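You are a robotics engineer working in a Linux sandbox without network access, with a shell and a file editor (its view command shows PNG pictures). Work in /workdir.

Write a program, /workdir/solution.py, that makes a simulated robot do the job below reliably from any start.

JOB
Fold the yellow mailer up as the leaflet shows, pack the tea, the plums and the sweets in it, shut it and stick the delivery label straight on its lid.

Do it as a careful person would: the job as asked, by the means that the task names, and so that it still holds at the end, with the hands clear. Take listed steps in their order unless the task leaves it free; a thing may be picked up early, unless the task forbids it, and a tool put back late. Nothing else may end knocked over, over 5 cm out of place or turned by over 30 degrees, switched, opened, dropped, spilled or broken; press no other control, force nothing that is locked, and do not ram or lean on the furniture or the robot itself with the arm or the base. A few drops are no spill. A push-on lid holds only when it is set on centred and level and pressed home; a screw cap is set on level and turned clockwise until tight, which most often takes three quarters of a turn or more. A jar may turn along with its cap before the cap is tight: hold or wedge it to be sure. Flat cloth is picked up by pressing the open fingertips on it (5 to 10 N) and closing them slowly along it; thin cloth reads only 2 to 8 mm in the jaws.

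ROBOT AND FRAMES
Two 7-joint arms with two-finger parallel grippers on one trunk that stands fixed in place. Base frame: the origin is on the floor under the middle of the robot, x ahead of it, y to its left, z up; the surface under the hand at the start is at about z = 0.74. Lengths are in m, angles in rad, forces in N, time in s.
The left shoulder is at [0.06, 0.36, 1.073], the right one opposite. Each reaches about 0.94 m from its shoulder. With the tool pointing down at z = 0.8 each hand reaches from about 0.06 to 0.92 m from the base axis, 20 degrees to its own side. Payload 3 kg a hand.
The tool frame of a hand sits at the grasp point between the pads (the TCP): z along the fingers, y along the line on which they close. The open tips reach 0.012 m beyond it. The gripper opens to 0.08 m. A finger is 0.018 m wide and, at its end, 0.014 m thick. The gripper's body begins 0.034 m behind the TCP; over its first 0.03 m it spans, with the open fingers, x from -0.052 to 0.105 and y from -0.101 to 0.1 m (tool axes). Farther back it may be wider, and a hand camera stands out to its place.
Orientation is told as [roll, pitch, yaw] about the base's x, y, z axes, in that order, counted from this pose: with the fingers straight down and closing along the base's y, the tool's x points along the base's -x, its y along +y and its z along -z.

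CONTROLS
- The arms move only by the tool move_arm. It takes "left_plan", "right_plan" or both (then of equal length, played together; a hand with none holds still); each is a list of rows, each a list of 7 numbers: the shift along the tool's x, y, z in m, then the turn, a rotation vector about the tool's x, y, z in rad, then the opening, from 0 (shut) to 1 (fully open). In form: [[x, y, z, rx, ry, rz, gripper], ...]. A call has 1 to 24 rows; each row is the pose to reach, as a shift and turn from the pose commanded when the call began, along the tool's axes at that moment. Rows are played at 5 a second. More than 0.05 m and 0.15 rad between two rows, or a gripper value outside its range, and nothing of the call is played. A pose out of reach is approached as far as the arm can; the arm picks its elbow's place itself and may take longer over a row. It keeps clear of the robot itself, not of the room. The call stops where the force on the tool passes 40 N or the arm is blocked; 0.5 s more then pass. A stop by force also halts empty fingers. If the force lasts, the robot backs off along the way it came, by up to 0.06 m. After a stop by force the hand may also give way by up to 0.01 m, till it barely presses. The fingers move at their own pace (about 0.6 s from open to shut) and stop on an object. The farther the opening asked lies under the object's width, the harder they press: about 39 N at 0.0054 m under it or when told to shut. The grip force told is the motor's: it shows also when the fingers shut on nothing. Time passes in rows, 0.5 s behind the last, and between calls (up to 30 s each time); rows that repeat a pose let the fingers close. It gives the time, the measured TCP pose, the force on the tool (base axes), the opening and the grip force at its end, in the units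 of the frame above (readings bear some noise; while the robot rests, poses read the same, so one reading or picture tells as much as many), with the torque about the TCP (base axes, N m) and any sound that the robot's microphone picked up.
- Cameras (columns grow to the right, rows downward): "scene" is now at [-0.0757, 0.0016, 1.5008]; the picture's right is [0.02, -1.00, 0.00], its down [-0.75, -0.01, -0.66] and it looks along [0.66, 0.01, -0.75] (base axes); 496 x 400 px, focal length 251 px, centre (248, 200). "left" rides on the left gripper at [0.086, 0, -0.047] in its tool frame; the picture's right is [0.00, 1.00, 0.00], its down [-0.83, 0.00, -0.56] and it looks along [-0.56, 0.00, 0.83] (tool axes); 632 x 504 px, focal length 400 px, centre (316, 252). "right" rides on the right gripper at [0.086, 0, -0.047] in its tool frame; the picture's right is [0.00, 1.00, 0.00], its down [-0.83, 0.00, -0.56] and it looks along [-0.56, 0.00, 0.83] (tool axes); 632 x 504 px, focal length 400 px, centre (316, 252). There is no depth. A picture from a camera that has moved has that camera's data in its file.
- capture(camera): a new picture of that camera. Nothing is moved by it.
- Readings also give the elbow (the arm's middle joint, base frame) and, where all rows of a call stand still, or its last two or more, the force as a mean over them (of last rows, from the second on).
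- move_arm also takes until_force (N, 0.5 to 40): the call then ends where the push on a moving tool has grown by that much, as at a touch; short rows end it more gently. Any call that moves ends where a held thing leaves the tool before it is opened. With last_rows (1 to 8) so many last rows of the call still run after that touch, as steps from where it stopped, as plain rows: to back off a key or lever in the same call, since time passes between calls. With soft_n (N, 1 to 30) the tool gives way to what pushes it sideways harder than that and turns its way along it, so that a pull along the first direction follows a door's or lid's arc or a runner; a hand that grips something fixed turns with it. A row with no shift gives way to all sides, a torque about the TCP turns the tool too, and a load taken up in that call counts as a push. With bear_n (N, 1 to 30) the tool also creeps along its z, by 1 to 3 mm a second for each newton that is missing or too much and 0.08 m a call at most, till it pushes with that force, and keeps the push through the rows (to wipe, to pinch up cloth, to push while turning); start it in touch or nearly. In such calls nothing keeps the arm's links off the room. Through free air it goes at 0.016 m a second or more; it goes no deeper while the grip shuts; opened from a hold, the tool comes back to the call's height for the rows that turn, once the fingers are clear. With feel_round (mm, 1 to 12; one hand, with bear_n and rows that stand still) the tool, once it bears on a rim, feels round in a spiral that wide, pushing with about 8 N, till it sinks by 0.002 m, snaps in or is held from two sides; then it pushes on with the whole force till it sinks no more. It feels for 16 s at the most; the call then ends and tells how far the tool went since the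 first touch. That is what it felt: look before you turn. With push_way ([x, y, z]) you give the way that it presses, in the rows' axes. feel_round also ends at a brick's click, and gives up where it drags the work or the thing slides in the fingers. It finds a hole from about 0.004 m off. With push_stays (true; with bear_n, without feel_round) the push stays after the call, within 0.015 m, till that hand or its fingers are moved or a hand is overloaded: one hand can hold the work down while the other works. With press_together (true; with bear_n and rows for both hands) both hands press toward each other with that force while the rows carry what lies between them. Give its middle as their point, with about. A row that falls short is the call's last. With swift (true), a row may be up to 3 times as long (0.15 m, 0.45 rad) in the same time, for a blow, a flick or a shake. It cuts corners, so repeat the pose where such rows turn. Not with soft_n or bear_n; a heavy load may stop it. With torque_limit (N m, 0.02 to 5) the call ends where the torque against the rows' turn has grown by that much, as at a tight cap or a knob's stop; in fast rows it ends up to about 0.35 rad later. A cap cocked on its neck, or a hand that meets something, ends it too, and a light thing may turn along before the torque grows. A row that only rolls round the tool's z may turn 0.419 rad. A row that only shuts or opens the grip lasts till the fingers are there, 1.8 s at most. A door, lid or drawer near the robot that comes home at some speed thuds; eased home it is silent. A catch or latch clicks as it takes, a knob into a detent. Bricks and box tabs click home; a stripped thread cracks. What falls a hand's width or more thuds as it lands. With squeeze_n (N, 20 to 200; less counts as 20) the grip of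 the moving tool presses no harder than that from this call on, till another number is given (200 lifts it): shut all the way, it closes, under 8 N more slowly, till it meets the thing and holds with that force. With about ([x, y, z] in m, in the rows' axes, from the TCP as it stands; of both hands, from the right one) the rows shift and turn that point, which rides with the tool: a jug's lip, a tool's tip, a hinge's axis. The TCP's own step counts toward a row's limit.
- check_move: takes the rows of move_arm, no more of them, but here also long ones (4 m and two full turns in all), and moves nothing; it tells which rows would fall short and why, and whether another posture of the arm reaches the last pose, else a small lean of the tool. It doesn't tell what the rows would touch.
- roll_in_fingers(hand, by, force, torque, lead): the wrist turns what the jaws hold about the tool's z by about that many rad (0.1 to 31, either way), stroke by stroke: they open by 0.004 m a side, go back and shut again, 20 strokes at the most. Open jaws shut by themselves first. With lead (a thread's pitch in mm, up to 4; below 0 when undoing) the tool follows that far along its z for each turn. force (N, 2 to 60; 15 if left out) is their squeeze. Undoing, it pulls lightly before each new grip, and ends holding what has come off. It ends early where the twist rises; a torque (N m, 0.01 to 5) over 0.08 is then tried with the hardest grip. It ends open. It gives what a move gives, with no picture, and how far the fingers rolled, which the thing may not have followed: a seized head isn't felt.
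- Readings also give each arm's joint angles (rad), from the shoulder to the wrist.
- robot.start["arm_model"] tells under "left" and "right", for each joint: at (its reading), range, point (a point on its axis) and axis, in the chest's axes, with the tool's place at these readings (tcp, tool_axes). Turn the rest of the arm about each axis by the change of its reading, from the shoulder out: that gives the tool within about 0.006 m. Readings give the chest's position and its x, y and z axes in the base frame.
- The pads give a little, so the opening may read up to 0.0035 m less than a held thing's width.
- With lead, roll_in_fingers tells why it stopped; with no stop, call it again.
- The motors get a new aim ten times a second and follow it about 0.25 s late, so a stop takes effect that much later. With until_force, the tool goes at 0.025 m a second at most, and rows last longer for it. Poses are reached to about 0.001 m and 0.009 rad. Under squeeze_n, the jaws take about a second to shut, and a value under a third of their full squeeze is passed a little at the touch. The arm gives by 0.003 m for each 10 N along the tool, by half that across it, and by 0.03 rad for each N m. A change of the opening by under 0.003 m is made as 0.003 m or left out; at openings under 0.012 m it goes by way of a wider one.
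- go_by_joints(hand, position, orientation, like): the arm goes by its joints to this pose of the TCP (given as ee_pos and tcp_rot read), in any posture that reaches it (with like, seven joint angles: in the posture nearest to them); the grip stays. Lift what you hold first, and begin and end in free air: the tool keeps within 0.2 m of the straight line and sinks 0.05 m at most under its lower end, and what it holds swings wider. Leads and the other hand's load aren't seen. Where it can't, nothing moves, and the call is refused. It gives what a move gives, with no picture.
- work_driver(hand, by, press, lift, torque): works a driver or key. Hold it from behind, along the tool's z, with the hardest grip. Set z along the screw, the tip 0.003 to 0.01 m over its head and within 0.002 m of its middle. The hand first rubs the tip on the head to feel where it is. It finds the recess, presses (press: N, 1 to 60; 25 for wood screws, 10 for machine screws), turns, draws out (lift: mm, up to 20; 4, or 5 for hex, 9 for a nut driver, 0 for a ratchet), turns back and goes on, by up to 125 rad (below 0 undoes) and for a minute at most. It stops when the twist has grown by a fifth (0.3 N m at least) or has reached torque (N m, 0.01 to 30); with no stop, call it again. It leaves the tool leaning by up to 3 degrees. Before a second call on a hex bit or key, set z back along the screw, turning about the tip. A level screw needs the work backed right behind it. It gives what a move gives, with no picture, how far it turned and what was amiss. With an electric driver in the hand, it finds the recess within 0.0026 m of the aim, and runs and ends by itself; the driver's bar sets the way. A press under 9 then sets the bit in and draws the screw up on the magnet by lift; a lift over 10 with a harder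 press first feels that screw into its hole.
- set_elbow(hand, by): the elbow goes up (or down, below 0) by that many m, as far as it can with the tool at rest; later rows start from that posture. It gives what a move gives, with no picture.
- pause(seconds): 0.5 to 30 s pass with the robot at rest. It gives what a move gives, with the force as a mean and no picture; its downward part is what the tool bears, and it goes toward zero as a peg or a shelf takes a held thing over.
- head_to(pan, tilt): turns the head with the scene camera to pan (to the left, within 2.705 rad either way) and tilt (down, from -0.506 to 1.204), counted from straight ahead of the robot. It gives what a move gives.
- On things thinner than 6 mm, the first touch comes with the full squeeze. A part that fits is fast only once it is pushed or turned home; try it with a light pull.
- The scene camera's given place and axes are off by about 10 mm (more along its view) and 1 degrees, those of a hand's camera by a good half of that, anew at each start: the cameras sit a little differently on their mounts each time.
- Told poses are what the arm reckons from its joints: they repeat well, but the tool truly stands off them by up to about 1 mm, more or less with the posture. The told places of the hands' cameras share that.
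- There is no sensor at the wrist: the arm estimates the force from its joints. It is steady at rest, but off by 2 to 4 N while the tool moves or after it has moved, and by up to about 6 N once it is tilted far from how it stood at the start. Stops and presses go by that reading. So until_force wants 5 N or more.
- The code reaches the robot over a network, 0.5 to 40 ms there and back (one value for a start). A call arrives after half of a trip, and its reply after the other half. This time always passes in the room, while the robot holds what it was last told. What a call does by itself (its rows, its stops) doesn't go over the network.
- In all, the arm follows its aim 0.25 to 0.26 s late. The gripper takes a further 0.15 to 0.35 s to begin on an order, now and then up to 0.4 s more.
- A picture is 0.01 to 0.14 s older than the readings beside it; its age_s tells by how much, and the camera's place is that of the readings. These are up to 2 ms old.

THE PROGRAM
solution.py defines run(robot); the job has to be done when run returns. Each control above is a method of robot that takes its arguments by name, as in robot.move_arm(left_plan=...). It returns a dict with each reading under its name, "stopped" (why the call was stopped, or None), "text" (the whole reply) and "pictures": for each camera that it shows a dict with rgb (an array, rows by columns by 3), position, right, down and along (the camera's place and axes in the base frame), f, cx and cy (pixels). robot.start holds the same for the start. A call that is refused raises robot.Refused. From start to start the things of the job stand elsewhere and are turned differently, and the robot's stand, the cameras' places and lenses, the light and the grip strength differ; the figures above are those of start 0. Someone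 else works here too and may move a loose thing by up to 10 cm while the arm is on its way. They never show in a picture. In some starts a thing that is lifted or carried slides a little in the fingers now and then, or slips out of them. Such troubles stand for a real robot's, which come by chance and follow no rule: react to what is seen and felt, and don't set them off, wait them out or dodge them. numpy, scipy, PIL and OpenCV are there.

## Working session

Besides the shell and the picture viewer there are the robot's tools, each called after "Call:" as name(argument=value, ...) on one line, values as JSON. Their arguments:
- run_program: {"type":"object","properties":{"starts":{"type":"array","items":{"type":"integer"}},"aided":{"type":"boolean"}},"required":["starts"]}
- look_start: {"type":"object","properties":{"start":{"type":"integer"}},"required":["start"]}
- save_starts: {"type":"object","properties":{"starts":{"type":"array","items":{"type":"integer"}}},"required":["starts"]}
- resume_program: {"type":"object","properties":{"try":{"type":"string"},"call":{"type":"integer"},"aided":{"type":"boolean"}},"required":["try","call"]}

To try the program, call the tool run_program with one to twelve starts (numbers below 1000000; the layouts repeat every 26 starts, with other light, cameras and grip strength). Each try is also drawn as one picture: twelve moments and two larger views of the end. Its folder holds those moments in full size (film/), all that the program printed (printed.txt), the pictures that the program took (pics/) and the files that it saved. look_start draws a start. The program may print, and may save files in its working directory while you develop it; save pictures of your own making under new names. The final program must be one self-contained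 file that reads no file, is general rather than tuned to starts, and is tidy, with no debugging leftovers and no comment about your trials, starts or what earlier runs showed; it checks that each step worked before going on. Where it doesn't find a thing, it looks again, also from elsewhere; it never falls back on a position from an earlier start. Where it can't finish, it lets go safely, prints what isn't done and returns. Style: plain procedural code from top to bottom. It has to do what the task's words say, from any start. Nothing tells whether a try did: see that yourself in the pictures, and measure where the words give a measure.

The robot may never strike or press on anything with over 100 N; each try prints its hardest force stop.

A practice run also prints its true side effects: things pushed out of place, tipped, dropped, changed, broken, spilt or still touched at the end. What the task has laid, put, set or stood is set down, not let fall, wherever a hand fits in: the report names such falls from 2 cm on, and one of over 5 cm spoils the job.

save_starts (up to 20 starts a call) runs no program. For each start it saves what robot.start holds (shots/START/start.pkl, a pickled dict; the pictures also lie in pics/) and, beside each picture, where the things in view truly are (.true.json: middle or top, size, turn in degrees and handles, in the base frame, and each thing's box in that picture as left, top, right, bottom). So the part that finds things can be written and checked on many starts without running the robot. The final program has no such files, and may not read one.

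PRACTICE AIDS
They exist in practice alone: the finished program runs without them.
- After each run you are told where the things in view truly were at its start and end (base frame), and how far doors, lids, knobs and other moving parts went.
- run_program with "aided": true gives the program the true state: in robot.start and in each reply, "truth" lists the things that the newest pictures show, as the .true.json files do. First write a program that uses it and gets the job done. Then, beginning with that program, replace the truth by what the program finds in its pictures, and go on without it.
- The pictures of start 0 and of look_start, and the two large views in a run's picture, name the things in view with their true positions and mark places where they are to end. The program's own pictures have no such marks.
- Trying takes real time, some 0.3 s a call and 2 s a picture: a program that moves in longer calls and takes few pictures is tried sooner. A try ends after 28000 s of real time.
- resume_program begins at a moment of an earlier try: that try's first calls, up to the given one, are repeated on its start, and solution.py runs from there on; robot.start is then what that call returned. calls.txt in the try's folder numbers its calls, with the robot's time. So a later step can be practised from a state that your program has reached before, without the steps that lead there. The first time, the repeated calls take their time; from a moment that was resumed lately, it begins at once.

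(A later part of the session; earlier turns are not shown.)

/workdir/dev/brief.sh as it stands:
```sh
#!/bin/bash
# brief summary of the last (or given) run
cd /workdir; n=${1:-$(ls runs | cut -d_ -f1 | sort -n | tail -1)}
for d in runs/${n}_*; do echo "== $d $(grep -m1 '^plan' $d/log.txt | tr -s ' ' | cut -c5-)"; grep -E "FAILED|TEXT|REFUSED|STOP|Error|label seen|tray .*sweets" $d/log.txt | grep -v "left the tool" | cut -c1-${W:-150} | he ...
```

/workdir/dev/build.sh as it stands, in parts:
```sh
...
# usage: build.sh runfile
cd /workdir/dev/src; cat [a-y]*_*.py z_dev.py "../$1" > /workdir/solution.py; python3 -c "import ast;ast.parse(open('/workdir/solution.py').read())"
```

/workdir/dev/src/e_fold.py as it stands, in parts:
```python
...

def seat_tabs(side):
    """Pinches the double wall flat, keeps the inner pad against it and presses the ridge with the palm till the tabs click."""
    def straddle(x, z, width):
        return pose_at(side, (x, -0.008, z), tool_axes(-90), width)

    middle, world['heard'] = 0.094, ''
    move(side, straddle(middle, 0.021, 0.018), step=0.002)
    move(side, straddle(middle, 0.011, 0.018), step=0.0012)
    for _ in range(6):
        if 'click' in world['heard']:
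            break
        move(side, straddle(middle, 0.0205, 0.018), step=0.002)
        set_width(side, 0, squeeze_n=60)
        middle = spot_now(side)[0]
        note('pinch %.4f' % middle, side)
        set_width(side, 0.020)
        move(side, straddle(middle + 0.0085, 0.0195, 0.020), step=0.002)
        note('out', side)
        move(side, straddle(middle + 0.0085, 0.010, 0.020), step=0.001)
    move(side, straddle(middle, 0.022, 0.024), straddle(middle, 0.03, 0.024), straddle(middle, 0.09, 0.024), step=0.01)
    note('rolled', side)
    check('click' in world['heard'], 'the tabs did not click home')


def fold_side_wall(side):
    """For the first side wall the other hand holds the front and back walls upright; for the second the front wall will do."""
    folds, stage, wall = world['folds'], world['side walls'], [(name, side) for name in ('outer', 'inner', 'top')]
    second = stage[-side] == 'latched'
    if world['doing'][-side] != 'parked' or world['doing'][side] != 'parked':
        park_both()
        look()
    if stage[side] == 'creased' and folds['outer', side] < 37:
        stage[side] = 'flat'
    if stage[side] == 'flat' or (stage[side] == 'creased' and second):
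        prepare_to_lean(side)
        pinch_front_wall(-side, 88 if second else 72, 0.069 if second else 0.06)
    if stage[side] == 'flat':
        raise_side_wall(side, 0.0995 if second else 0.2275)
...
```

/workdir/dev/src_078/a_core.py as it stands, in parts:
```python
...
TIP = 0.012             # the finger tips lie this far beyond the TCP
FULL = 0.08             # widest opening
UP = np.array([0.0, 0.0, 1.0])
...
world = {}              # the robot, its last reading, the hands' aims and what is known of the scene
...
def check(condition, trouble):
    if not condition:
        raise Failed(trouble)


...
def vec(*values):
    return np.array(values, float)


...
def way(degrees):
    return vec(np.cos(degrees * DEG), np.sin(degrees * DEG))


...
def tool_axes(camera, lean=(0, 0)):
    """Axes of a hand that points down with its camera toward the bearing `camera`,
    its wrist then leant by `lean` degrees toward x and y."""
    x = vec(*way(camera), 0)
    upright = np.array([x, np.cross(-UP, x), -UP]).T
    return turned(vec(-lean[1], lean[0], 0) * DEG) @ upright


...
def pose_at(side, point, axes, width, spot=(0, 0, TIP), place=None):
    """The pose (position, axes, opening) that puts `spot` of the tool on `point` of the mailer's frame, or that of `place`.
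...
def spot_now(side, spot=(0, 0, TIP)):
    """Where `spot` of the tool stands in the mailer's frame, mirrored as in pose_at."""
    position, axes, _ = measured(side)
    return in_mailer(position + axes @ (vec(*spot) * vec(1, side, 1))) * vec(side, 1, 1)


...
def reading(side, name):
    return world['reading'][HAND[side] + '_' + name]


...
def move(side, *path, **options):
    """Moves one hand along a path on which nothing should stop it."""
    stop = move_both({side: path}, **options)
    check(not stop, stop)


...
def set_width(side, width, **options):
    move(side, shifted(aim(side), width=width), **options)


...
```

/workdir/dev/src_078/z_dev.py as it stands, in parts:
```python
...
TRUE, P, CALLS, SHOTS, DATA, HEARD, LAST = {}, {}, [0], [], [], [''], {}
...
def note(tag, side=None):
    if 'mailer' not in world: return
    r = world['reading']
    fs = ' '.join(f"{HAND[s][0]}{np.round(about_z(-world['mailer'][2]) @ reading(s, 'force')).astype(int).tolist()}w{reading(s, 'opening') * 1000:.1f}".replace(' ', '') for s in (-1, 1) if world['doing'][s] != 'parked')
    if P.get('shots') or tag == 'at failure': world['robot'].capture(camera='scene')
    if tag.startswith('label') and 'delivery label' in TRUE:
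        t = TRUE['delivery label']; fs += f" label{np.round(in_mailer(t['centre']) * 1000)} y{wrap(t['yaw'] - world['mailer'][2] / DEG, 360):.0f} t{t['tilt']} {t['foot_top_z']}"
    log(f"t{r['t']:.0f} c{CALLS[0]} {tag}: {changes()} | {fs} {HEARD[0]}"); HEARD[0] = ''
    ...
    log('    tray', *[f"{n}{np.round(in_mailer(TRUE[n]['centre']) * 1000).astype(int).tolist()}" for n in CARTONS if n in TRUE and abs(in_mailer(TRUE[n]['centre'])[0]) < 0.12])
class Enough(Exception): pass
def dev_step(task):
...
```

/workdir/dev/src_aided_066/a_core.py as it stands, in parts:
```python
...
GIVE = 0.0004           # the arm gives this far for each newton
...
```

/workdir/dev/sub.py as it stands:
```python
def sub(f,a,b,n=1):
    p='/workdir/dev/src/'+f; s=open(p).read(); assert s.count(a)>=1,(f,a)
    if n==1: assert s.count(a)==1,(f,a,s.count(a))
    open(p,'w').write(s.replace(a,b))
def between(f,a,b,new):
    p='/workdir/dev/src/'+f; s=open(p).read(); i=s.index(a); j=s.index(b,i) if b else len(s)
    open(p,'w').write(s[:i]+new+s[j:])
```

```bash
cd /workdir && python3 - <<'E'
exec(open('dev/sub.py').read())
between('e_fold.py',"def seat_tabs(side):","def fold_side_wall(side):",'''def seat_tabs(side):
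    """Pinches the double wall flat, keeps the inner pad against it and presses the ridge with the palm till the tabs click."""
    def straddle(x, z, width=0.02):
        return pose_at(side, (x, -0.008, z), tool_axes(-90), width)

    def press(x, force):
        move(side, straddle(x, 0.012), step=0.0012)
        note('press1 ' + dev_tab(side), side)
        lack = np.clip((force - reading(side, 'force')[2]) * GIVE, 0, 0.005)
        move(side, *[straddle(x, 0.012 - lack)] * 4, step=0.0008)
        note('press2 %.1f ' % (lack * 1000) + dev_tab(side), side)

    middle, world['heard'] = 0.094, ''
    move(side, straddle(middle, 0.021, 0.018), step=0.002)
    move(side, straddle(middle, 0.011, 0.018), step=0.0012)
    note('press0 ' + dev_tab(side), side)
    for push in (0.0085, 0.0085, 0.0075, 0.0095, 0.007):
        if 'click' in world['heard']:
            break
        move(side, straddle(middle, 0.0205, 0.018), step=0.002)
        set_width(side, 0, squeeze_n=60)
        middle = spot_now(side)[0]
        note('pinch %.4f ' % middle + dev_tab(side), side)
        set_width(side, 0.02)
        move(side, straddle(middle + push, 0.0195), step=0.002)
        note('out ' + dev_tab(side), side)
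        press(middle + push, 33)
    if 'click' in world['heard']:
        move(side, straddle(middle, 0.02), step=0.002)
        note('eased ' + dev_tab(side), side)
        press(middle, 32)
    move(side, straddle(middle, 0.022, 0.024), straddle(middle, 0.03, 0.024), straddle(middle, 0.09, 0.024), step=0.01)
    note('rolled ' + dev_tab(side), side)
    check('click' in world['heard'], 'the tabs did not click home')


''')
sub('a_core.py',"FULL = 0.08 ","GIVE = 0.0003           # the arm gives this far along the tool for each newton\nFULL = 0.08 ")
sub('z_dev.py',"class Enough(Exception): pass","""def dev_tab(side):
    if ('inner', side) not in TRUE: return ''
    o, t, i = (TRUE[k, side]['now'] for k in ('outer', 'top', 'inner'))
    x, z = vec(0.098, 0.0015) + 0.061 * way(o) + 0.007 * way(o + t) + 0.0615 * way(o + t + i)
    return '(%.1f %.1f %.1f tab %.1f %.1f)' % (o, t, i, x * 1000, z * 1000)
class Enough(Exception): pass""")
E
dev/all.sh 0 2 5 7 8 10 11 12; dev/build.sh r7.py
```

```text
0 R:lay_label(J3 -1.51 J5=1.0)
2 
5 
7 
8 
10 
11 L:crease_tuck(J5 -0.39 J5=-2.8) 
12 
```

```bash
cd /workdir && ls runs | tail -3 && grep -c "def press" solution.py && tail -5 solution.py
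```

```text
078_start44
078_start49
078_start50
3
def run(robot):
    try: _run(robot)
    except Enough: pass
    except Exception:
        import traceback; log(traceback.format_exc()); raise
```

Call:
run_program(starts=[43,26,28,31,33,34,36,37], aided=true)

```text
start 43: the program ran to its end; ended at 892 s after 542 calls; force stops 0; side effects: none; picture: runs/079_start43/film.png
truly, at the start (base frame, m): yellow mailer middle [0.4, 0.154, 0.741], turned -102.0 degrees; tea middle [0.542, 0.491, 0.752], turned -177.0 degrees; yellow mailer inside top [0.404, 0.153, 0.743], turned -102.0 degrees; plums middle [0.387, 0.509, 0.751], turned 171.0 degrees; sweets middle [0.637, 0.387, 0.749], turned -130.0 degrees; delivery label middle [0.423, -0.104, 0.815], turned -121.0 degrees; yellow mailer right outer wall middle [0.374, 0.028, 0.741], turned to -0.0 degrees (shut 90.0, open 0.0); yellow mailer right back ear middle [0.461, 0.019, 0.741], turned to 0.0 degrees (shut 90.0, open 0.0); yellow mailer right wall top middle [0.367, -0.006, 0.741], turned to 0.0 degrees (shut 90.0, open 0.0); yellow mailer right inner wall middle [0.361, -0.038, 0.741], turned to 0.0 degrees (shut 90.0, open 0.0); label feeder middle [0.459, -0.127, 0.777], turned -121.0 degrees; yellow mailer right front ear middle [0.291, 0.053, 0.741], turned to -0.0 degrees (shut 90.0, open 0.0); yellow mailer back wall middle [0.486, 0.136, 0.741], turned to -0.0 degrees (shut 90.0, open 0.0); yellow mailer right lid wing middle [0.549, 0.012, 0.741], turned to 0.0 degrees (shut 90.0, open 0.0); yellow mailer front wall middle [0.314, 0.172, 0.741], turned to 0.0 degrees (shut 90.0, open 0.0); yellow mailer lid middle [0.571, 0.119, 0.741], turned to -0.0 degrees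 (shut 90.0, open 0.0)
truly, at the end (base frame, m): yellow mailer middle [0.445, 0.323, 0.741], turned -114.0 degrees; tea middle [0.503, 0.681, 0.752], turned -177.0 degrees; yellow mailer inside top [0.449, 0.321, 0.743], turned -114.0 degrees; plums middle [0.363, 0.607, 0.751], turned 171.0 degrees; sweets middle [0.672, 0.491, 0.749], turned -130.0 degrees; delivery label middle [0.423, -0.104, 0.815], turned -121.0 degrees; yellow mailer right lid wing middle [0.454, 0.199, 0.859], turned to 1.3 degrees (shut 90.0, open 0.0); yellow mailer left lid wing middle [0.543, 0.399, 0.859], turned to 0.1 degrees (shut 90.0, open 0.0); yellow mailer right wall top middle [0.407, 0.236, 0.803], turned to 86.8 degrees (shut 90.0, open 0.0); yellow mailer left wall top middle [0.484, 0.41, 0.803], turned to 89.6 degrees (shut 90.0, open 0.0); yellow mailer tuck flap middle [0.5, 0.299, 0.941], turned to -0.0 degrees (shut 90.0, open 0.0); yellow mailer right outer wall middle [0.406, 0.232, 0.772], turned to 89.5 degrees (shut 90.0, open 0.0); yellow mailer right front ear middle [0.377, 0.249, 0.771], turned to 89.5 degrees (shut 90.0, open 0.0); yellow mailer right inner wall middle [0.408, 0.239, 0.773], turned to 92.5 degrees (shut 90.0, open 0.0); yellow mailer left outer wall middle [0.485, 0.413, 0.772], turned to 89.5 degrees (shut 90.0, open 0.0); yellow mailer left front ear middle [0.454, 0.423, 0.771], turned to 89.5 degrees (shut 90.0, open 0.0)
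truly, parts that move: yellow mailer right outer wall turns from 90 (shut) to 0 (open) degrees: -0 at the start, -0 to 90.6 on the way, 89.5 at the end; yellow mailer right back ear turns from 90 (shut) to 0 (open) degrees: 0 at the start, 0 to 158.6 on the way, 89.5 at the end; yellow mailer right wall top turns from 90 (shut) to 0 (open) degrees: 0 at the start, -0.2 to 88.1 on the way, 86.8 at the end; yellow mailer right inner wall turns from 90 (shut) to 0 (open) degrees: 0 at the start, 0 to 139.8 on the way, 92.5 at the end; yellow mailer right front ear turns from 90 (shut) to 0 (open) degrees: -0 at the start, -0 to 156.9 on the way, 89.5 at the end; yellow mailer back wall turns from 90 (shut) to 0 (open) degrees: -0 at the start, -0 to 92.4 on the way, 89.3 at the end; yellow mailer right lid wing turns from 90 (shut) to 0 (open) degrees: 0 at the start, 0 to 5.8 on the way, 1.3 at the end; yellow mailer front wall turns from 90 (shut) to 0 (open) degrees: 0 at the start, 0 to 127.3 on the way, 88.9 at the end
Once more, as it found no way there; nothing moved.
Once more, as it found no way there; nothing moved.
Once more, as the tabs did not click home.
Once more, as the tea was not seen.
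Once more, as the tea was not seen.
Once more, as the tea was not seen.
Once more, as the tea was not seen.
Not done: packing the tea and all that follows it, as the tea was not seen.

start 26: the program ran to its end; ended at 1022 s after 576 calls; force stops 2, the hardest at 40 N; side effects: none; picture: runs/079_start26/film.png
truly, at the start (base frame, m): yellow mailer middle [0.602, 0.082, 0.741], turned -40.0 degrees; tea middle [0.652, 0.499, 0.752], turned 5.0 degrees; yellow mailer inside top [0.604, 0.085, 0.743], turned -40.0 degrees; plums middle [0.503, 0.359, 0.751], turned -106.0 degrees; sweets middle [0.635, 0.401, 0.749], turned -31.0 degrees; delivery label middle [0.485, -0.379, 0.815], turned -95.0 degrees; yellow mailer front wall middle [0.546, 0.014, 0.741], turned to 0.0 degrees (shut 90.0, open 0.0); yellow mailer right front ear middle [0.639, -0.062, 0.741], turned to -0.0 degrees (shut 90.0, open 0.0); yellow mailer left front ear middle [0.454, 0.093, 0.741], turned to -0.0 degrees (shut 90.0, open 0.0); yellow mailer right outer wall middle [0.701, -0.001, 0.741], turned to -0.0 degrees (shut 90.0, open 0.0); yellow mailer left outer wall middle [0.503, 0.165, 0.741], turned to -0.0 degrees (shut 90.0, open 0.0); yellow mailer right wall top middle [0.727, -0.023, 0.741], turned to 0.0 degrees (shut 90.0, open 0.0); yellow mailer right inner wall middle [0.752, -0.044, 0.741], turned to 0.0 degrees (shut 90.0, open 0.0); label feeder middle [0.528, -0.382, 0.777], turned -95.0 degrees; yellow mailer left inner wall middle [0.451, 0.208, 0.741], turned to 0.0 degrees (shut 90.0, open 0.0); yellow mailer back wall middle [0.658, 0.149, 0.741], turned to -0.0 degrees (shut 90.0, open 0.0)
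truly, at the end (base frame, m): delivery label middle [0.541, 0.083, 0.802], turned -85.0 degrees; yellow mailer right wall top middle [0.551, 0.007, 0.802], turned to 91.4 degrees (shut 90.0, open 0.0); yellow mailer left wall top middle [0.535, 0.197, 0.803], turned to 88.9 degrees (shut 90.0, open 0.0); yellow mailer right outer wall middle [0.551, 0.003, 0.772], turned to 89.6 degrees (shut 90.0, open 0.0); yellow mailer left outer wall middle [0.535, 0.2, 0.772], turned to 89.5 degrees (shut 90.0, open 0.0); yellow mailer right lid wing middle [0.551, 0.016, 0.778], turned to 93.3 degrees (shut 90.0, open 0.0); yellow mailer left lid wing middle [0.537, 0.187, 0.778], turned to 92.5 degrees (shut 90.0, open 0.0); yellow mailer right inner wall middle [0.551, 0.011, 0.772], turned to 88.0 degrees (shut 90.0, open 0.0); yellow mailer left inner wall middle [0.536, 0.193, 0.773], turned to 90.5 degrees (shut 90.0, open 0.0); yellow mailer lid middle [0.544, 0.102, 0.8], turned to 91.5 degrees (shut 90.0, open 0.0); label feeder middle [0.528, -0.382, 0.777], turned -95.0 degrees; yellow mailer front wall middle [0.486, 0.097, 0.772], turned to 89.4 degrees (shut 90.0, open 0.0); yellow mailer tuck flap middle [0.489, 0.097, 0.771], turned to 88.1 degrees (shut 90.0, open 0.0); yellow mailer back wall middle [0.6, 0.106, 0.772], turned to 90.9 degrees (shut 90.0, open 0.0)
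truly, parts that move: yellow mailer front wall turns from 90 (shut) to 0 (open) degrees: 0 at the start, 0 to 125.1 on the way, 89.4 at the end; yellow mailer right front ear turns from 90 (shut) to 0 (open) degrees: -0 at the start, -0 to 160.9 on the way, 89.5 at the end; yellow mailer left front ear turns from 90 (shut) to 0 (open) degrees: -0 at the start, -0 to 162.3 on the way, 89.5 at the end; yellow mailer right outer wall turns from 90 (shut) to 0 (open) degrees: -0 at the start, -0.8 to 90.6 on the way, 89.6 at the end; yellow mailer left outer wall turns from 90 (shut) to 0 (open) degrees: -0 at the start, -0 to 90.5 on the way, 89.5 at the end; yellow mailer right wall top turns from 90 (shut) to 0 (open) degrees: 0 at the start, -0.3 to 92.6 on the way, 91.4 at the end; yellow mailer right inner wall turns from 90 (shut) to 0 (open) degrees: 0 at the start, 0 to 140.5 on the way, 88 at the end; yellow mailer left inner wall turns from 90 (shut) to 0 (open) degrees: 0 at the start, 0 to 140.8 on the way, 90.5 at the end
Once more, as stopped in row 11 (right hand): the force on the tool passed its limit at 40 N (the readings are from after the stop); the commanded pose is now the measured one.
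Once more, as stopped in row 10 (right hand): the force on the tool passed its limit at 40 N (the readings are from after the stop); the commanded pose is now the measured one.
The mailer is folded, packed, shut and labelled.

start 28: the program ran to its end; ended at 796 s after 480 calls; force stops 0; side effects: none; picture: runs/079_start28/film.png
truly, at the start (base frame, m): yellow mailer middle [0.528, -0.043, 0.741], turned -104.0 degrees; tea middle [0.733, 0.33, 0.752], turned -66.0 degrees; yellow mailer inside top [0.532, -0.044, 0.743], turned -104.0 degrees; plums middle [0.501, 0.236, 0.751], turned 81.0 degrees; sweets middle [0.589, 0.348, 0.749], turned -41.0 degrees; delivery label middle [0.683, -0.313, 0.815], turned -88.0 degrees; yellow mailer right lid wing middle [0.672, -0.191, 0.741], turned to 0.0 degrees (shut 90.0, open 0.0); yellow mailer right back ear middle [0.584, -0.18, 0.741], turned to 0.0 degrees (shut 90.0, open 0.0); yellow mailer lid middle [0.698, -0.084, 0.741], turned to -0.0 degrees (shut 90.0, open 0.0); label feeder middle [0.726, -0.312, 0.777], turned -88.0 degrees; yellow mailer back wall middle [0.614, -0.064, 0.741], turned to -0.0 degrees (shut 90.0, open 0.0); yellow mailer tuck flap middle [0.778, -0.104, 0.741], turned to -0.0 degrees (shut 90.0, open 0.0); yellow mailer right outer wall middle [0.498, -0.168, 0.741], turned to -0.0 degrees (shut 90.0, open 0.0); yellow mailer right wall top middle [0.489, -0.201, 0.741], turned to 0.0 degrees (shut 90.0, open 0.0); yellow mailer right inner wall middle [0.482, -0.233, 0.741], turned to 0.0 degrees (shut 90.0, open 0.0); yellow mailer left lid wing middle [0.724, 0.022, 0.741], turned to 0.0 degrees (shut 90.0, open 0.0)
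truly, at the end (base frame, m): yellow mailer middle [0.532, 0.103, 0.741], turned -99.0 degrees; tea middle [0.544, 0.139, 0.755], turned -100.0 degrees; yellow mailer inside top [0.535, 0.102, 0.743], turned -99.0 degrees; plums middle [0.533, 0.224, 0.751], turned 81.0 degrees; sweets middle [0.604, 0.455, 0.749], turned -46.0 degrees; delivery label middle [0.683, -0.313, 0.815], turned -88.0 degrees; yellow mailer left lid wing middle [0.607, 0.201, 0.859], turned to 1.3 degrees (shut 90.0, open 0.0); yellow mailer right lid wing middle [0.571, -0.015, 0.859], turned to 0.1 degrees (shut 90.0, open 0.0); yellow mailer left wall top middle [0.547, 0.197, 0.803], turned to 86.1 degrees (shut 90.0, open 0.0); yellow mailer right wall top middle [0.516, 0.009, 0.803], turned to 88.3 degrees (shut 90.0, open 0.0); yellow mailer tuck flap middle [0.59, 0.093, 0.941], turned to -0.0 degrees (shut 90.0, open 0.0); yellow mailer left front ear middle [0.515, 0.202, 0.771], turned to 89.5 degrees (shut 90.0, open 0.0); yellow mailer left outer wall middle [0.548, 0.2, 0.772], turned to 89.5 degrees (shut 90.0, open 0.0); yellow mailer left inner wall middle [0.547, 0.193, 0.773], turned to 93.2 degrees (shut 90.0, open 0.0); yellow mailer left back ear middle [0.579, 0.191, 0.771], turned to 89.5 degrees (shut 90.0, open 0.0); yellow mailer right outer wall middle [0.515, 0.006, 0.772], turned to 89.5 degrees (shut 90.0, open 0.0)
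truly, parts that move: yellow mailer right lid wing turns from 90 (shut) to 0 (open) degrees: 0 at the start, 0 to 0.1 on the way, 0.1 at the end; yellow mailer right back ear turns from 90 (shut) to 0 (open) degrees: 0 at the start, 0 to 160.3 on the way, 89.5 at the end; yellow mailer lid turns from 90 (shut) to 0 (open) degrees: -0 at the start, -0.7 to 8.4 on the way, 0.1 at the end; yellow mailer back wall turns from 90 (shut) to 0 (open) degrees: -0 at the start, -0 to 92.4 on the way, 89.5 at the end; yellow mailer tuck flap turns from 90 (shut) to 0 (open) degrees: -0 at the start, -0 to -0 on the way, -0 at the end; yellow mailer right outer wall turns from 90 (shut) to 0 (open) degrees: -0 at the start, -0.7 to 90.6 on the way, 89.5 at the end; yellow mailer right wall top turns from 90 (shut) to 0 (open) degrees: 0 at the start, -0.3 to 89.6 on the way, 88.3 at the end; yellow mailer right inner wall turns from 90 (shut) to 0 (open) degrees: 0 at the start, 0 to 140.7 on the way, 91.1 at the end
Once more, as the carton slipped out of the fingers.
Once more, as the carton slipped out of the fingers.
Once more, as the fingers met something beside the plums.
Once more, as the plums was not gripped.
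Once more, as the fingers met something beside the plums.
Not done: packing the plums and all that follows it, as the fingers met something beside the plums.

start 31: the program ran to its end; ended at 888 s after 487 calls; force stops 0; side effects: none; picture: runs/079_start31/film.png
truly, at the start (base frame, m): yellow mailer middle [0.532, 0.042, 0.741], turned -116.0 degrees; tea middle [0.606, 0.463, 0.752], turned 131.0 degrees; yellow mailer inside top [0.535, 0.04, 0.743], turned -116.0 degrees; plums middle [0.504, 0.319, 0.751], turned -164.0 degrees; sweets middle [0.665, 0.309, 0.749], turned -138.0 degrees; delivery label middle [0.741, -0.333, 0.815], turned -77.0 degrees; yellow mailer right front ear middle [0.401, -0.029, 0.741], turned to -0.0 degrees (shut 90.0, open 0.0); yellow mailer right outer wall middle [0.476, -0.074, 0.741], turned to -0.0 degrees (shut 90.0, open 0.0); yellow mailer right wall top middle [0.461, -0.104, 0.741], turned to 0.0 degrees (shut 90.0, open 0.0); yellow mailer right inner wall middle [0.446, -0.134, 0.741], turned to 0.0 degrees (shut 90.0, open 0.0); yellow mailer front wall middle [0.453, 0.08, 0.741], turned to 0.0 degrees (shut 90.0, open 0.0); yellow mailer right back ear middle [0.557, -0.104, 0.741], turned to 0.0 degrees (shut 90.0, open 0.0); yellow mailer back wall middle [0.611, 0.004, 0.741], turned to -0.0 degrees (shut 90.0, open 0.0); yellow mailer left front ear middle [0.506, 0.188, 0.741], turned to -0.0 degrees (shut 90.0, open 0.0); yellow mailer left inner wall middle [0.617, 0.219, 0.741], turned to 0.0 degrees (shut 90.0, open 0.0); yellow mailer right lid wing middle [0.642, -0.133, 0.741], turned to 0.0 degrees (shut 90.0, open 0.0)
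truly, at the end (base frame, m): delivery label middle [0.514, 0.002, 0.802], turned -91.0 degrees; yellow mailer right wall top middle [0.517, -0.073, 0.803], turned to 89.3 degrees (shut 90.0, open 0.0); yellow mailer left wall top middle [0.52, 0.117, 0.803], turned to 89.1 degrees (shut 90.0, open 0.0); yellow mailer right outer wall middle [0.517, -0.077, 0.772], turned to 89.5 degrees (shut 90.0, open 0.0); yellow mailer left outer wall middle [0.52, 0.12, 0.772], turned to 89.5 degrees (shut 90.0, open 0.0); yellow mailer right lid wing middle [0.518, -0.064, 0.778], turned to 93.5 degrees (shut 90.0, open 0.0); yellow mailer right inner wall middle [0.517, -0.069, 0.773], turned to 90.0 degrees (shut 90.0, open 0.0); yellow mailer left lid wing middle [0.52, 0.108, 0.778], turned to 92.4 degrees (shut 90.0, open 0.0); yellow mailer left inner wall middle [0.52, 0.113, 0.773], turned to 90.2 degrees (shut 90.0, open 0.0); yellow mailer lid middle [0.519, 0.022, 0.8], turned to 91.5 degrees (shut 90.0, open 0.0); yellow mailer front wall middle [0.461, 0.023, 0.772], turned to 89.4 degrees (shut 90.0, open 0.0); yellow mailer tuck flap middle [0.464, 0.023, 0.771], turned to 88.1 degrees (shut 90.0, open 0.0); yellow mailer back wall middle [0.575, 0.021, 0.772], turned to 90.9 degrees (shut 90.0, open 0.0); label feeder middle [0.783, -0.324, 0.777], turned -77.0 degrees
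truly, parts that move: yellow mailer right front ear turns from 90 (shut) to 0 (open) degrees: -0 at the start, -0 to 160.9 on the way, 89.5 at the end; yellow mailer right outer wall turns from 90 (shut) to 0 (open) degrees: -0 at the start, -1.3 to 90.6 on the way, 89.5 at the end; yellow mailer right wall top turns from 90 (shut) to 0 (open) degrees: 0 at the start, -0.3 to 90.6 on the way, 89.3 at the end; yellow mailer right inner wall turns from 90 (shut) to 0 (open) degrees: 0 at the start, 0 to 139.8 on the way, 90 at the end; yellow mailer front wall turns from 90 (shut) to 0 (open) degrees: 0 at the start, 0 to 126 on the way, 89.4 at the end; yellow mailer right back ear turns from 90 (shut) to 0 (open) degrees: 0 at the start, 0 to 159.7 on the way, 90 at the end; yellow mailer back wall turns from 90 (shut) to 0 (open) degrees: -0 at the start, -0 to 92.4 on the way, 90.9 at the end; yellow mailer left front ear turns from 90 (shut) to 0 (open) degrees: -0 at the start, -0 to 160.3 on the way, 89.5 at the end
The mailer is folded, packed, shut and labelled.

start 33: the program ran to its end; ended at 1104 s after 628 calls; force stops 2, the hardest at 43 N; side effects: none; picture: runs/079_start33/film.png
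truly, at the start (base frame, m): yellow mailer middle [0.483, -0.07, 0.741], turned -92.0 degrees; tea middle [0.6, 0.191, 0.752], turned 150.0 degrees; yellow mailer inside top [0.487, -0.07, 0.743], turned -92.0 degrees; plums middle [0.604, 0.305, 0.751], turned 93.0 degrees; sweets middle [0.434, 0.243, 0.749], turned 127.0 degrees; delivery label middle [0.54, -0.504, 0.815], turned -68.0 degrees; yellow mailer right back ear middle [0.565, -0.193, 0.741], turned to 0.0 degrees (shut 90.0, open 0.0); yellow mailer right lid wing middle [0.654, -0.186, 0.741], turned to 0.0 degrees (shut 90.0, open 0.0); yellow mailer left inner wall middle [0.491, 0.126, 0.741], turned to 0.0 degrees (shut 90.0, open 0.0); yellow mailer right inner wall middle [0.475, -0.266, 0.741], turned to 0.0 degrees (shut 90.0, open 0.0); yellow mailer left back ear middle [0.574, 0.047, 0.741], turned to 0.0 degrees (shut 90.0, open 0.0); label feeder middle [0.58, -0.488, 0.777], turned -68.0 degrees; yellow mailer left lid wing middle [0.662, 0.033, 0.741], turned to 0.0 degrees (shut 90.0, open 0.0); yellow mailer right outer wall middle [0.478, -0.199, 0.741], turned to -0.0 degrees (shut 90.0, open 0.0); yellow mailer left outer wall middle [0.488, 0.059, 0.741], turned to -0.0 degrees (shut 90.0, open 0.0); yellow mailer lid middle [0.657, -0.076, 0.741], turned to -0.0 degrees (shut 90.0, open 0.0)
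truly, at the end (base frame, m): delivery label middle [0.583, 0.001, 0.802], turned -89.0 degrees; yellow mailer right wall top middle [0.576, -0.077, 0.802], turned to 91.5 degrees (shut 90.0, open 0.0); yellow mailer left wall top middle [0.57, 0.113, 0.802], turned to 91.6 degrees (shut 90.0, open 0.0); yellow mailer right outer wall middle [0.576, -0.08, 0.772], turned to 89.6 degrees (shut 90.0, open 0.0); yellow mailer left outer wall middle [0.57, 0.117, 0.772], turned to 89.6 degrees (shut 90.0, open 0.0); yellow mailer right lid wing middle [0.577, -0.068, 0.778], turned to 92.5 degrees (shut 90.0, open 0.0); yellow mailer right inner wall middle [0.576, -0.073, 0.772], turned to 87.8 degrees (shut 90.0, open 0.0); yellow mailer left lid wing middle [0.572, 0.104, 0.778], turned to 93.0 degrees (shut 90.0, open 0.0); yellow mailer left inner wall middle [0.571, 0.11, 0.772], turned to 87.7 degrees (shut 90.0, open 0.0); yellow mailer lid middle [0.574, 0.018, 0.8], turned to 91.5 degrees (shut 90.0, open 0.0); yellow mailer front wall middle [0.516, 0.017, 0.772], turned to 89.4 degrees (shut 90.0, open 0.0); yellow mailer tuck flap middle [0.519, 0.017, 0.771], turned to 88.1 degrees (shut 90.0, open 0.0); label feeder middle [0.58, -0.488, 0.777], turned -68.0 degrees; yellow mailer back wall middle [0.63, 0.02, 0.772], turned to 90.9 degrees (shut 90.0, open 0.0)
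truly, parts that move: yellow mailer right back ear turns from 90 (shut) to 0 (open) degrees: 0 at the start, 0 to 160.7 on the way, 89.5 at the end; yellow mailer right lid wing turns from 90 (shut) to 0 (open) degrees: 0 at the start, 0 to 164.5 on the way, 92.5 at the end; yellow mailer left inner wall turns from 90 (shut) to 0 (open) degrees: 0 at the start, 0 to 140.7 on the way, 87.7 at the end; yellow mailer right inner wall turns from 90 (shut) to 0 (open) degrees: 0 at the start, 0 to 140.5 on the way, 87.8 at the end; yellow mailer left back ear turns from 90 (shut) to 0 (open) degrees: 0 at the start, 0 to 162.5 on the way, 89.8 at the end; yellow mailer left lid wing turns from 90 (shut) to 0 (open) degrees: 0 at the start, 0 to 167.6 on the way, 93 at the end; yellow mailer right outer wall turns from 90 (shut) to 0 (open) degrees: -0 at the start, -0.6 to 90.6 on the way, 89.6 at the end; yellow mailer left outer wall turns from 90 (shut) to 0 (open) degrees: -0 at the start, -0 to 90.5 on the way, 89.6 at the end
Once more, as stopped in row 5 (right hand): the force on the tool passed its limit at 43 N (the readings are from after the stop); the commanded pose is now the measured one.
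Once more, as stopped in row 8 (right hand): the force on the tool passed its limit at 40 N (the readings are from after the stop); the commanded pose is now the measured one.
The mailer is folded, packed, shut and labelled.

start 34: the program ran to its end; ended at 995 s after 554 calls; force stops 0; side effects: none; picture: runs/079_start34/film.png
truly, at the start (base frame, m): yellow mailer middle [0.391, -0.046, 0.741], turned -86.0 degrees; tea middle [0.548, 0.181, 0.752], turned -66.0 degrees; yellow mailer inside top [0.395, -0.045, 0.743], turned -86.0 degrees; plums middle [0.53, 0.301, 0.751], turned 154.0 degrees; sweets middle [0.663, 0.198, 0.749], turned -20.0 degrees; delivery label middle [0.514, -0.402, 0.815], turned -69.0 degrees; yellow mailer left lid wing middle [0.559, 0.075, 0.741], turned to 0.0 degrees (shut 90.0, open 0.0); label feeder middle [0.554, -0.386, 0.777], turned -69.0 degrees; yellow mailer left back ear middle [0.47, 0.08, 0.741], turned to 0.0 degrees (shut 90.0, open 0.0); yellow mailer right lid wing middle [0.573, -0.144, 0.741], turned to 0.0 degrees (shut 90.0, open 0.0); yellow mailer right back ear middle [0.485, -0.16, 0.741], turned to 0.0 degrees (shut 90.0, open 0.0); yellow mailer left inner wall middle [0.378, 0.15, 0.741], turned to 0.0 degrees (shut 90.0, open 0.0); yellow mailer left wall top middle [0.38, 0.117, 0.741], turned to 0.0 degrees (shut 90.0, open 0.0); yellow mailer tuck flap middle [0.648, -0.029, 0.741], turned to -0.0 degrees (shut 90.0, open 0.0); yellow mailer lid middle [0.565, -0.034, 0.741], turned to -0.0 degrees (shut 90.0, open 0.0); yellow mailer left outer wall middle [0.383, 0.083, 0.741], turned to -0.0 degrees (shut 90.0, open 0.0)
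truly, at the end (base frame, m): delivery label middle [0.532, 0.072, 0.802], turned -99.0 degrees; yellow mailer right wall top middle [0.526, -0.005, 0.802], turned to 91.9 degrees (shut 90.0, open 0.0); yellow mailer left wall top middle [0.558, 0.183, 0.803], turned to 89.2 degrees (shut 90.0, open 0.0); yellow mailer right outer wall middle [0.526, -0.008, 0.772], turned to 89.6 degrees (shut 90.0, open 0.0); yellow mailer right lid wing middle [0.529, 0.005, 0.778], turned to 93.2 degrees (shut 90.0, open 0.0); yellow mailer left outer wall middle [0.558, 0.187, 0.772], turned to 89.5 degrees (shut 90.0, open 0.0); yellow mailer right inner wall middle [0.527, -0.001, 0.772], turned to 87.4 degrees (shut 90.0, open 0.0); yellow mailer left lid wing middle [0.557, 0.174, 0.778], turned to 92.3 degrees (shut 90.0, open 0.0); yellow mailer left inner wall middle [0.557, 0.179, 0.773], turned to 90.2 degrees (shut 90.0, open 0.0); yellow mailer lid middle [0.543, 0.089, 0.8], turned to 91.5 degrees (shut 90.0, open 0.0); yellow mailer front wall middle [0.485, 0.099, 0.772], turned to 89.4 degrees (shut 90.0, open 0.0); yellow mailer tuck flap middle [0.488, 0.098, 0.771], turned to 88.1 degrees (shut 90.0, open 0.0); label feeder middle [0.554, -0.386, 0.777], turned -69.0 degrees; yellow mailer back wall middle [0.598, 0.08, 0.772], turned to 90.9 degrees (shut 90.0, open 0.0)
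truly, parts that move: yellow mailer left lid wing turns from 90 (shut) to 0 (open) degrees: 0 at the start, 0 to 164.1 on the way, 92.3 at the end; yellow mailer left back ear turns from 90 (shut) to 0 (open) degrees: 0 at the start, 0 to 161.8 on the way, 89.5 at the end; yellow mailer right lid wing turns from 90 (shut) to 0 (open) degrees: 0 at the start, 0 to 165.2 on the way, 93.2 at the end; yellow mailer right back ear turns from 90 (shut) to 0 (open) degrees: 0 at the start, 0 to 162.1 on the way, 90 at the end; yellow mailer left inner wall turns from 90 (shut) to 0 (open) degrees: 0 at the start, -1.6 to 126.7 on the way, 90.2 at the end; yellow mailer left wall top turns from 90 (shut) to 0 (open) degrees: 0 at the start, -0.3 to 90.5 on the way, 89.2 at the end; yellow mailer tuck flap turns from 90 (shut) to 0 (open) degrees: -0 at the start, -0 to 116 on the way, 88.1 at the end; yellow mailer lid turns from 90 (shut) to 0 (open) degrees: -0 at the start, -6.6 to 91.5 on the way, 91.5 at the end
Once more, as the walls were not drawn upright.
The mailer is folded, packed, shut and labelled.

start 36: the program ran to its end; ended at 1019 s after 571 calls; force stops 0; side effects: none; picture: runs/079_start36/film.png
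truly, at the start (base frame, m): yellow mailer middle [0.539, 0.039, 0.741], turned 131.0 degrees; tea middle [0.676, 0.331, 0.752], turned -56.0 degrees; yellow mailer inside top [0.536, 0.036, 0.743], turned 131.0 degrees; plums middle [0.455, 0.452, 0.751], turned -52.0 degrees; sweets middle [0.387, 0.308, 0.749], turned -126.0 degrees; delivery label middle [0.488, -0.322, 0.815], turned -120.0 degrees; yellow mailer left wall top middle [0.646, -0.084, 0.741], turned to 0.0 degrees (shut 90.0, open 0.0); yellow mailer left inner wall middle [0.667, -0.109, 0.741], turned to 0.0 degrees (shut 90.0, open 0.0); yellow mailer left outer wall middle [0.623, -0.059, 0.741], turned to -0.0 degrees (shut 90.0, open 0.0); yellow mailer left back ear middle [0.552, -0.109, 0.741], turned to 0.0 degrees (shut 90.0, open 0.0); yellow mailer left front ear middle [0.683, 0.005, 0.741], turned to -0.0 degrees (shut 90.0, open 0.0); yellow mailer right front ear middle [0.526, 0.187, 0.741], turned to -0.0 degrees (shut 90.0, open 0.0); yellow mailer right inner wall middle [0.411, 0.187, 0.741], turned to 0.0 degrees (shut 90.0, open 0.0); yellow mailer right wall top middle [0.433, 0.162, 0.741], turned to 0.0 degrees (shut 90.0, open 0.0); yellow mailer left lid wing middle [0.478, -0.158, 0.741], turned to 0.0 degrees (shut 90.0, open 0.0); yellow mailer right outer wall middle [0.455, 0.137, 0.741], turned to -0.0 degrees (shut 90.0, open 0.0)
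truly, at the end (base frame, m): delivery label middle [0.556, 0.14, 0.802], turned -98.0 degrees; yellow mailer right wall top middle [0.549, 0.065, 0.802], turned to 90.8 degrees (shut 90.0, open 0.0); yellow mailer left wall top middle [0.576, 0.253, 0.802], turned to 91.2 degrees (shut 90.0, open 0.0); yellow mailer right outer wall middle [0.549, 0.062, 0.772], turned to 89.5 degrees (shut 90.0, open 0.0); yellow mailer left outer wall middle [0.577, 0.257, 0.772], turned to 89.6 degrees (shut 90.0, open 0.0); yellow mailer right lid wing middle [0.552, 0.074, 0.778], turned to 93.1 degrees (shut 90.0, open 0.0); yellow mailer left lid wing middle [0.576, 0.245, 0.778], turned to 90.2 degrees (shut 90.0, open 0.0); yellow mailer right inner wall middle [0.55, 0.069, 0.772], turned to 88.6 degrees (shut 90.0, open 0.0); yellow mailer left inner wall middle [0.576, 0.25, 0.772], turned to 88.1 degrees (shut 90.0, open 0.0); yellow mailer lid middle [0.563, 0.159, 0.8], turned to 91.5 degrees (shut 90.0, open 0.0); yellow mailer front wall middle [0.506, 0.167, 0.772], turned to 89.4 degrees (shut 90.0, open 0.0); yellow mailer tuck flap middle [0.509, 0.167, 0.771], turned to 88.1 degrees (shut 90.0, open 0.0); yellow mailer back wall middle [0.619, 0.151, 0.772], turned to 90.9 degrees (shut 90.0, open 0.0); label feeder middle [0.525, -0.343, 0.777], turned -120.0 degrees
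truly, parts that move: yellow mailer left wall top turns from 90 (shut) to 0 (open) degrees: 0 at the start, -0.3 to 92.7 on the way, 91.2 at the end; yellow mailer left inner wall turns from 90 (shut) to 0 (open) degrees: 0 at the start, 0 to 141 on the way, 88.1 at the end; yellow mailer left outer wall turns from 90 (shut) to 0 (open) degrees: -0 at the start, -1.3 to 90.5 on the way, 89.6 at the end; yellow mailer left back ear turns from 90 (shut) to 0 (open) degrees: 0 at the start, -0.4 to 160.1 on the way, 89.5 at the end; yellow mailer left front ear turns from 90 (shut) to 0 (open) degrees: -0 at the start, -0 to 160.1 on the way, 89.5 at the end; yellow mailer right front ear turns from 90 (shut) to 0 (open) degrees: -0 at the start, -0 to 160.1 on the way, 89.5 at the end; yellow mailer right inner wall turns from 90 (shut) to 0 (open) degrees: 0 at the start, 0 to 140.7 on the way, 88.6 at the end; yellow mailer right wall top turns from 90 (shut) to 0 (open) degrees: 0 at the start, -0.3 to 92.1 on the way, 90.8 at the end
The mailer is folded, packed, shut and labelled.

start 37: the program ran to its end; ended at 1018 s after 555 calls; force stops 0; side effects: none; picture: runs/079_start37/film.png
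truly, at the start (base frame, m): yellow mailer middle [0.477, 0.037, 0.741], turned -5.0 degrees; tea middle [0.605, 0.428, 0.752], turned 107.0 degrees; yellow mailer inside top [0.478, 0.041, 0.743], turned -5.0 degrees; plums middle [0.432, 0.383, 0.751], turned 36.0 degrees; sweets middle [0.439, 0.477, 0.749], turned -82.0 degrees; delivery label middle [0.474, -0.245, 0.815], turned -98.0 degrees; yellow mailer front wall middle [0.47, -0.05, 0.741], turned to 0.0 degrees (shut 90.0, open 0.0); yellow mailer right front ear middle [0.59, -0.059, 0.741], turned to -0.0 degrees (shut 90.0, open 0.0); yellow mailer left front ear middle [0.35, -0.039, 0.741], turned to -0.0 degrees (shut 90.0, open 0.0); yellow mailer right outer wall middle [0.606, 0.027, 0.741], turned to -0.0 degrees (shut 90.0, open 0.0); label feeder middle [0.516, -0.252, 0.777], turned -98.0 degrees; yellow mailer left outer wall middle [0.349, 0.048, 0.741], turned to -0.0 degrees (shut 90.0, open 0.0); yellow mailer right wall top middle [0.64, 0.024, 0.741], turned to 0.0 degrees (shut 90.0, open 0.0); yellow mailer tuck flap middle [0.498, 0.293, 0.741], turned to -0.0 degrees (shut 90.0, open 0.0); yellow mailer back wall middle [0.484, 0.125, 0.741], turned to -0.0 degrees (shut 90.0, open 0.0); yellow mailer left wall top middle [0.315, 0.05, 0.741], turned to -0.0 degrees (shut 90.0, open 0.0)
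truly, at the end (base frame, m): delivery label middle [0.53, 0.179, 0.802], turned -114.0 degrees; yellow mailer right wall top middle [0.504, 0.109, 0.802], turned to 92.1 degrees (shut 90.0, open 0.0); yellow mailer left wall top middle [0.583, 0.282, 0.803], turned to 88.7 degrees (shut 90.0, open 0.0); yellow mailer right outer wall middle [0.503, 0.106, 0.772], turned to 89.6 degrees (shut 90.0, open 0.0); yellow mailer right lid wing middle [0.509, 0.117, 0.778], turned to 92.0 degrees (shut 90.0, open 0.0); yellow mailer left outer wall middle [0.585, 0.285, 0.772], turned to 89.5 degrees (shut 90.0, open 0.0); yellow mailer right inner wall middle [0.506, 0.113, 0.772], turned to 87.2 degrees (shut 90.0, open 0.0); yellow mailer left lid wing middle [0.58, 0.274, 0.778], turned to 92.1 degrees (shut 90.0, open 0.0); yellow mailer left inner wall middle [0.582, 0.279, 0.773], turned to 90.6 degrees (shut 90.0, open 0.0); yellow mailer lid middle [0.544, 0.196, 0.8], turned to 91.5 degrees (shut 90.0, open 0.0); yellow mailer front wall middle [0.491, 0.22, 0.772], turned to 89.4 degrees (shut 90.0, open 0.0); yellow mailer tuck flap middle [0.494, 0.219, 0.771], turned to 88.1 degrees (shut 90.0, open 0.0); yellow mailer back wall middle [0.596, 0.172, 0.772], turned to 90.9 degrees (shut 90.0, open 0.0); label feeder middle [0.516, -0.252, 0.777], turned -98.0 degrees
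truly, parts that move: yellow mailer front wall turns from 90 (shut) to 0 (open) degrees: 0 at the start, 0 to 128.8 on the way, 89.4 at the end; yellow mailer right front ear turns from 90 (shut) to 0 (open) degrees: -0 at the start, -0 to 159.3 on the way, 89.5 at the end; yellow mailer left front ear turns from 90 (shut) to 0 (open) degrees: -0 at the start, -0 to 160.8 on the way, 89.5 at the end; yellow mailer right outer wall turns from 90 (shut) to 0 (open) degrees: -0 at the start, -0 to 90.6 on the way, 89.6 at the end; yellow mailer left outer wall turns from 90 (shut) to 0 (open) degrees: -0 at the start, -1.1 to 90.4 on the way, 89.5 at the end; yellow mailer right wall top turns from 90 (shut) to 0 (open) degrees: 0 at the start, -0.3 to 93.3 on the way, 92.1 at the end; yellow mailer tuck flap turns from 90 (shut) to 0 (open) degrees: -0 at the start, -0 to 112.7 on the way, 88.1 at the end; yellow mailer back wall turns from 90 (shut) to 0 (open) degrees: -0 at the start, -0 to 92.4 on the way, 90.9 at the end
The mailer is folded, packed, shut and labelled.
```

```bash
cd /workdir && cp -r dev/src dev/src_079
N=14 W=130 dev/brief.sh 079
```

```text
== runs/079_start26  5.06 -1 -1 [ 0.389 -0.03 -90. ] [ 0.495 0.06 -90. ] [ 0.54 0.1 -84. ]
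   TEXT 104 left hand out of reach, approached as far as the arm can: row 6 (row 6: the arm would meet the robot's body; short by 
    tray tea[-49, 3, 15] plums[50, 2, 14] sweets[2, 1, 12]
   STOP 504 stopped in row 11 (right hand): the force on the tool passed its limit at 40 N (the readings are from after th
   FAILED stick_label () stopped in row 11 (right hand): the force on the tool passed its limit at 40 N (the readings are from aft
   STOP 518 stopped in row 10 (right hand): the force on the tool passed its limit at 40 N (the readings are from after th
   FAILED stick_label () stopped in row 10 (right hand): the force on the tool passed its limit at 40 N (the readings are from aft
   label seen [18.7 -5.5] [61.5 81. ] -0.0
   label seen [19.2 -5.2] [80.5 61.5] 90.0
t1022 c576 DONE sticking the label on
== runs/079_start28  3.4 -1 -1 [ 0.438 -0.06 -90. ] [ 0.484 -0.06 -90. ] [ 0.529 0.08 -96. ]
   FAILED crease_back_wall () the carton slipped out of the fingers
   FAILED pack_carton ('plums',) the carton slipped out of the fingers
   FAILED pack_carton ('plums',) the fingers met something beside the plums
   FAILED pack_carton ('plums',) the plums was not gripped
   FAILED pack_carton ('plums',) the fingers met something beside the plums
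   FAILED pack_carton ('plums',) the fingers met something beside the plums
t681 c392 DONE packing the tea
== runs/079_start31  1.28 -1 -1 [ 0.488 -0.03 -90. ] [ 0.504 0.02 -90. ] [ 0.504 0.02 -90. ]
    tray tea[-49, 6, 15] plums[58, 5, 14] sweets[2, 4, 12]
   label seen [20.5 -5.8] [62.  80.5] -0.0
   label seen [20.2 -5.3] [61.5 80.5] 0.0
t887 c487 DONE sticking the label on
== runs/079_start33  3.84 -1 -1 [ 0.388 -0.06 -90. ] [ 0.465 -0.06 -90. ] [ 0.555 0.02 -90. ]
   STOP 123 stopped in row 5 (right hand): the force on the tool passed its limit at 43 N (the readings are from after the
   FAILED raise_front_wall () stopped in row 5 (right hand): the force on the tool passed its limit at 43 N (the readings are from
   STOP 157 stopped in row 8 (right hand): the force on the tool passed its limit at 40 N (the readings are from after the
   FAILED raise_front_wall () stopped in row 8 (right hand): the force on the tool passed its limit at 40 N (the readings are from
    tray tea[-54, 3, 15] plums[53, 2, 14] sweets[3, 0, 12]
   label seen [18.1  8.4] [81.9 61.9] 89.1
   label seen [18.   8.2] [62.  81.5] -0.0
t1103 c628 DONE sticking the label on
== runs/079_start34  4.59 -1 -1 [ 0.39 -0.03 -90. ] [ 0.45 0.02 -84. ] [ 0.54 0.1 -96. ]
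   FAILED fold_side_wall (1,) the walls were not drawn upright
    tray tea[-49, 4, 15] plums[51, 4, 14] sweets[2, 3, 12]
   label seen [18.5 -7.5] [80. 61.] 90.0
   label seen [18.2 -7.8] [80.5 60.5] 90.0
t995 c554 DONE sticking the label on
== runs/079_start36  4.55 1 1 [ 0.388 0.09 -90. ] [ 0.495 0.08 -96. ] [ 0.555 0.16 -96. ]
    tray tea[-52, 6, 15] plums[50, 4, 14] sweets[2, 3, 12]
   label seen [19.8 -5.5] [81.  61.5] 90.0
   label seen [19.8 -5.3] [80.5 61.5] 90.0
t1019 c571 DONE sticking the label on
== runs/079_start37  6.67 1 -1 [ 0.389 0.12 -90. ] [ 0.45 0.16 -90. ] [ 0.54 0.2 -114. ]
    tray tea[-51, 2, 15] plums[52, 4, 14] sweets[2, 2, 12]
   label seen [20.5 -6.5] [80. 61.] 90.0
   label seen [21. -6.] [80. 61.] 90.0
t1018 c555 DONE sticking the label on
== runs/079_start43  24.97 1 1 [ 0.337 0.21 -90. ] [ 0.45 0.3 -102. ] [ 0.45 0.32 -114. ]
   REFUSED 264 go_by_joints it found no way there; nothing moved
   FAILED fold_side_wall (1,) it found no way there; nothing moved
   REFUSED 272 go_by_joints it found no way there; nothing moved
   FAILED fold_side_wall (1,) it found no way there; nothing moved
   FAILED fold_side_wall (-1,) the tabs did not click home
   FAILED pack_carton ('tea',) the tea was not seen
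   FAILED pack_carton ('tea',) the tea was not seen
   FAILED pack_carton ('tea',) the tea was not seen
   FAILED pack_carton ('tea',) the tea was not seen
   FAILED pack_carton ('tea',) the tea was not seen
t773 c449 DONE folding the side walls
```

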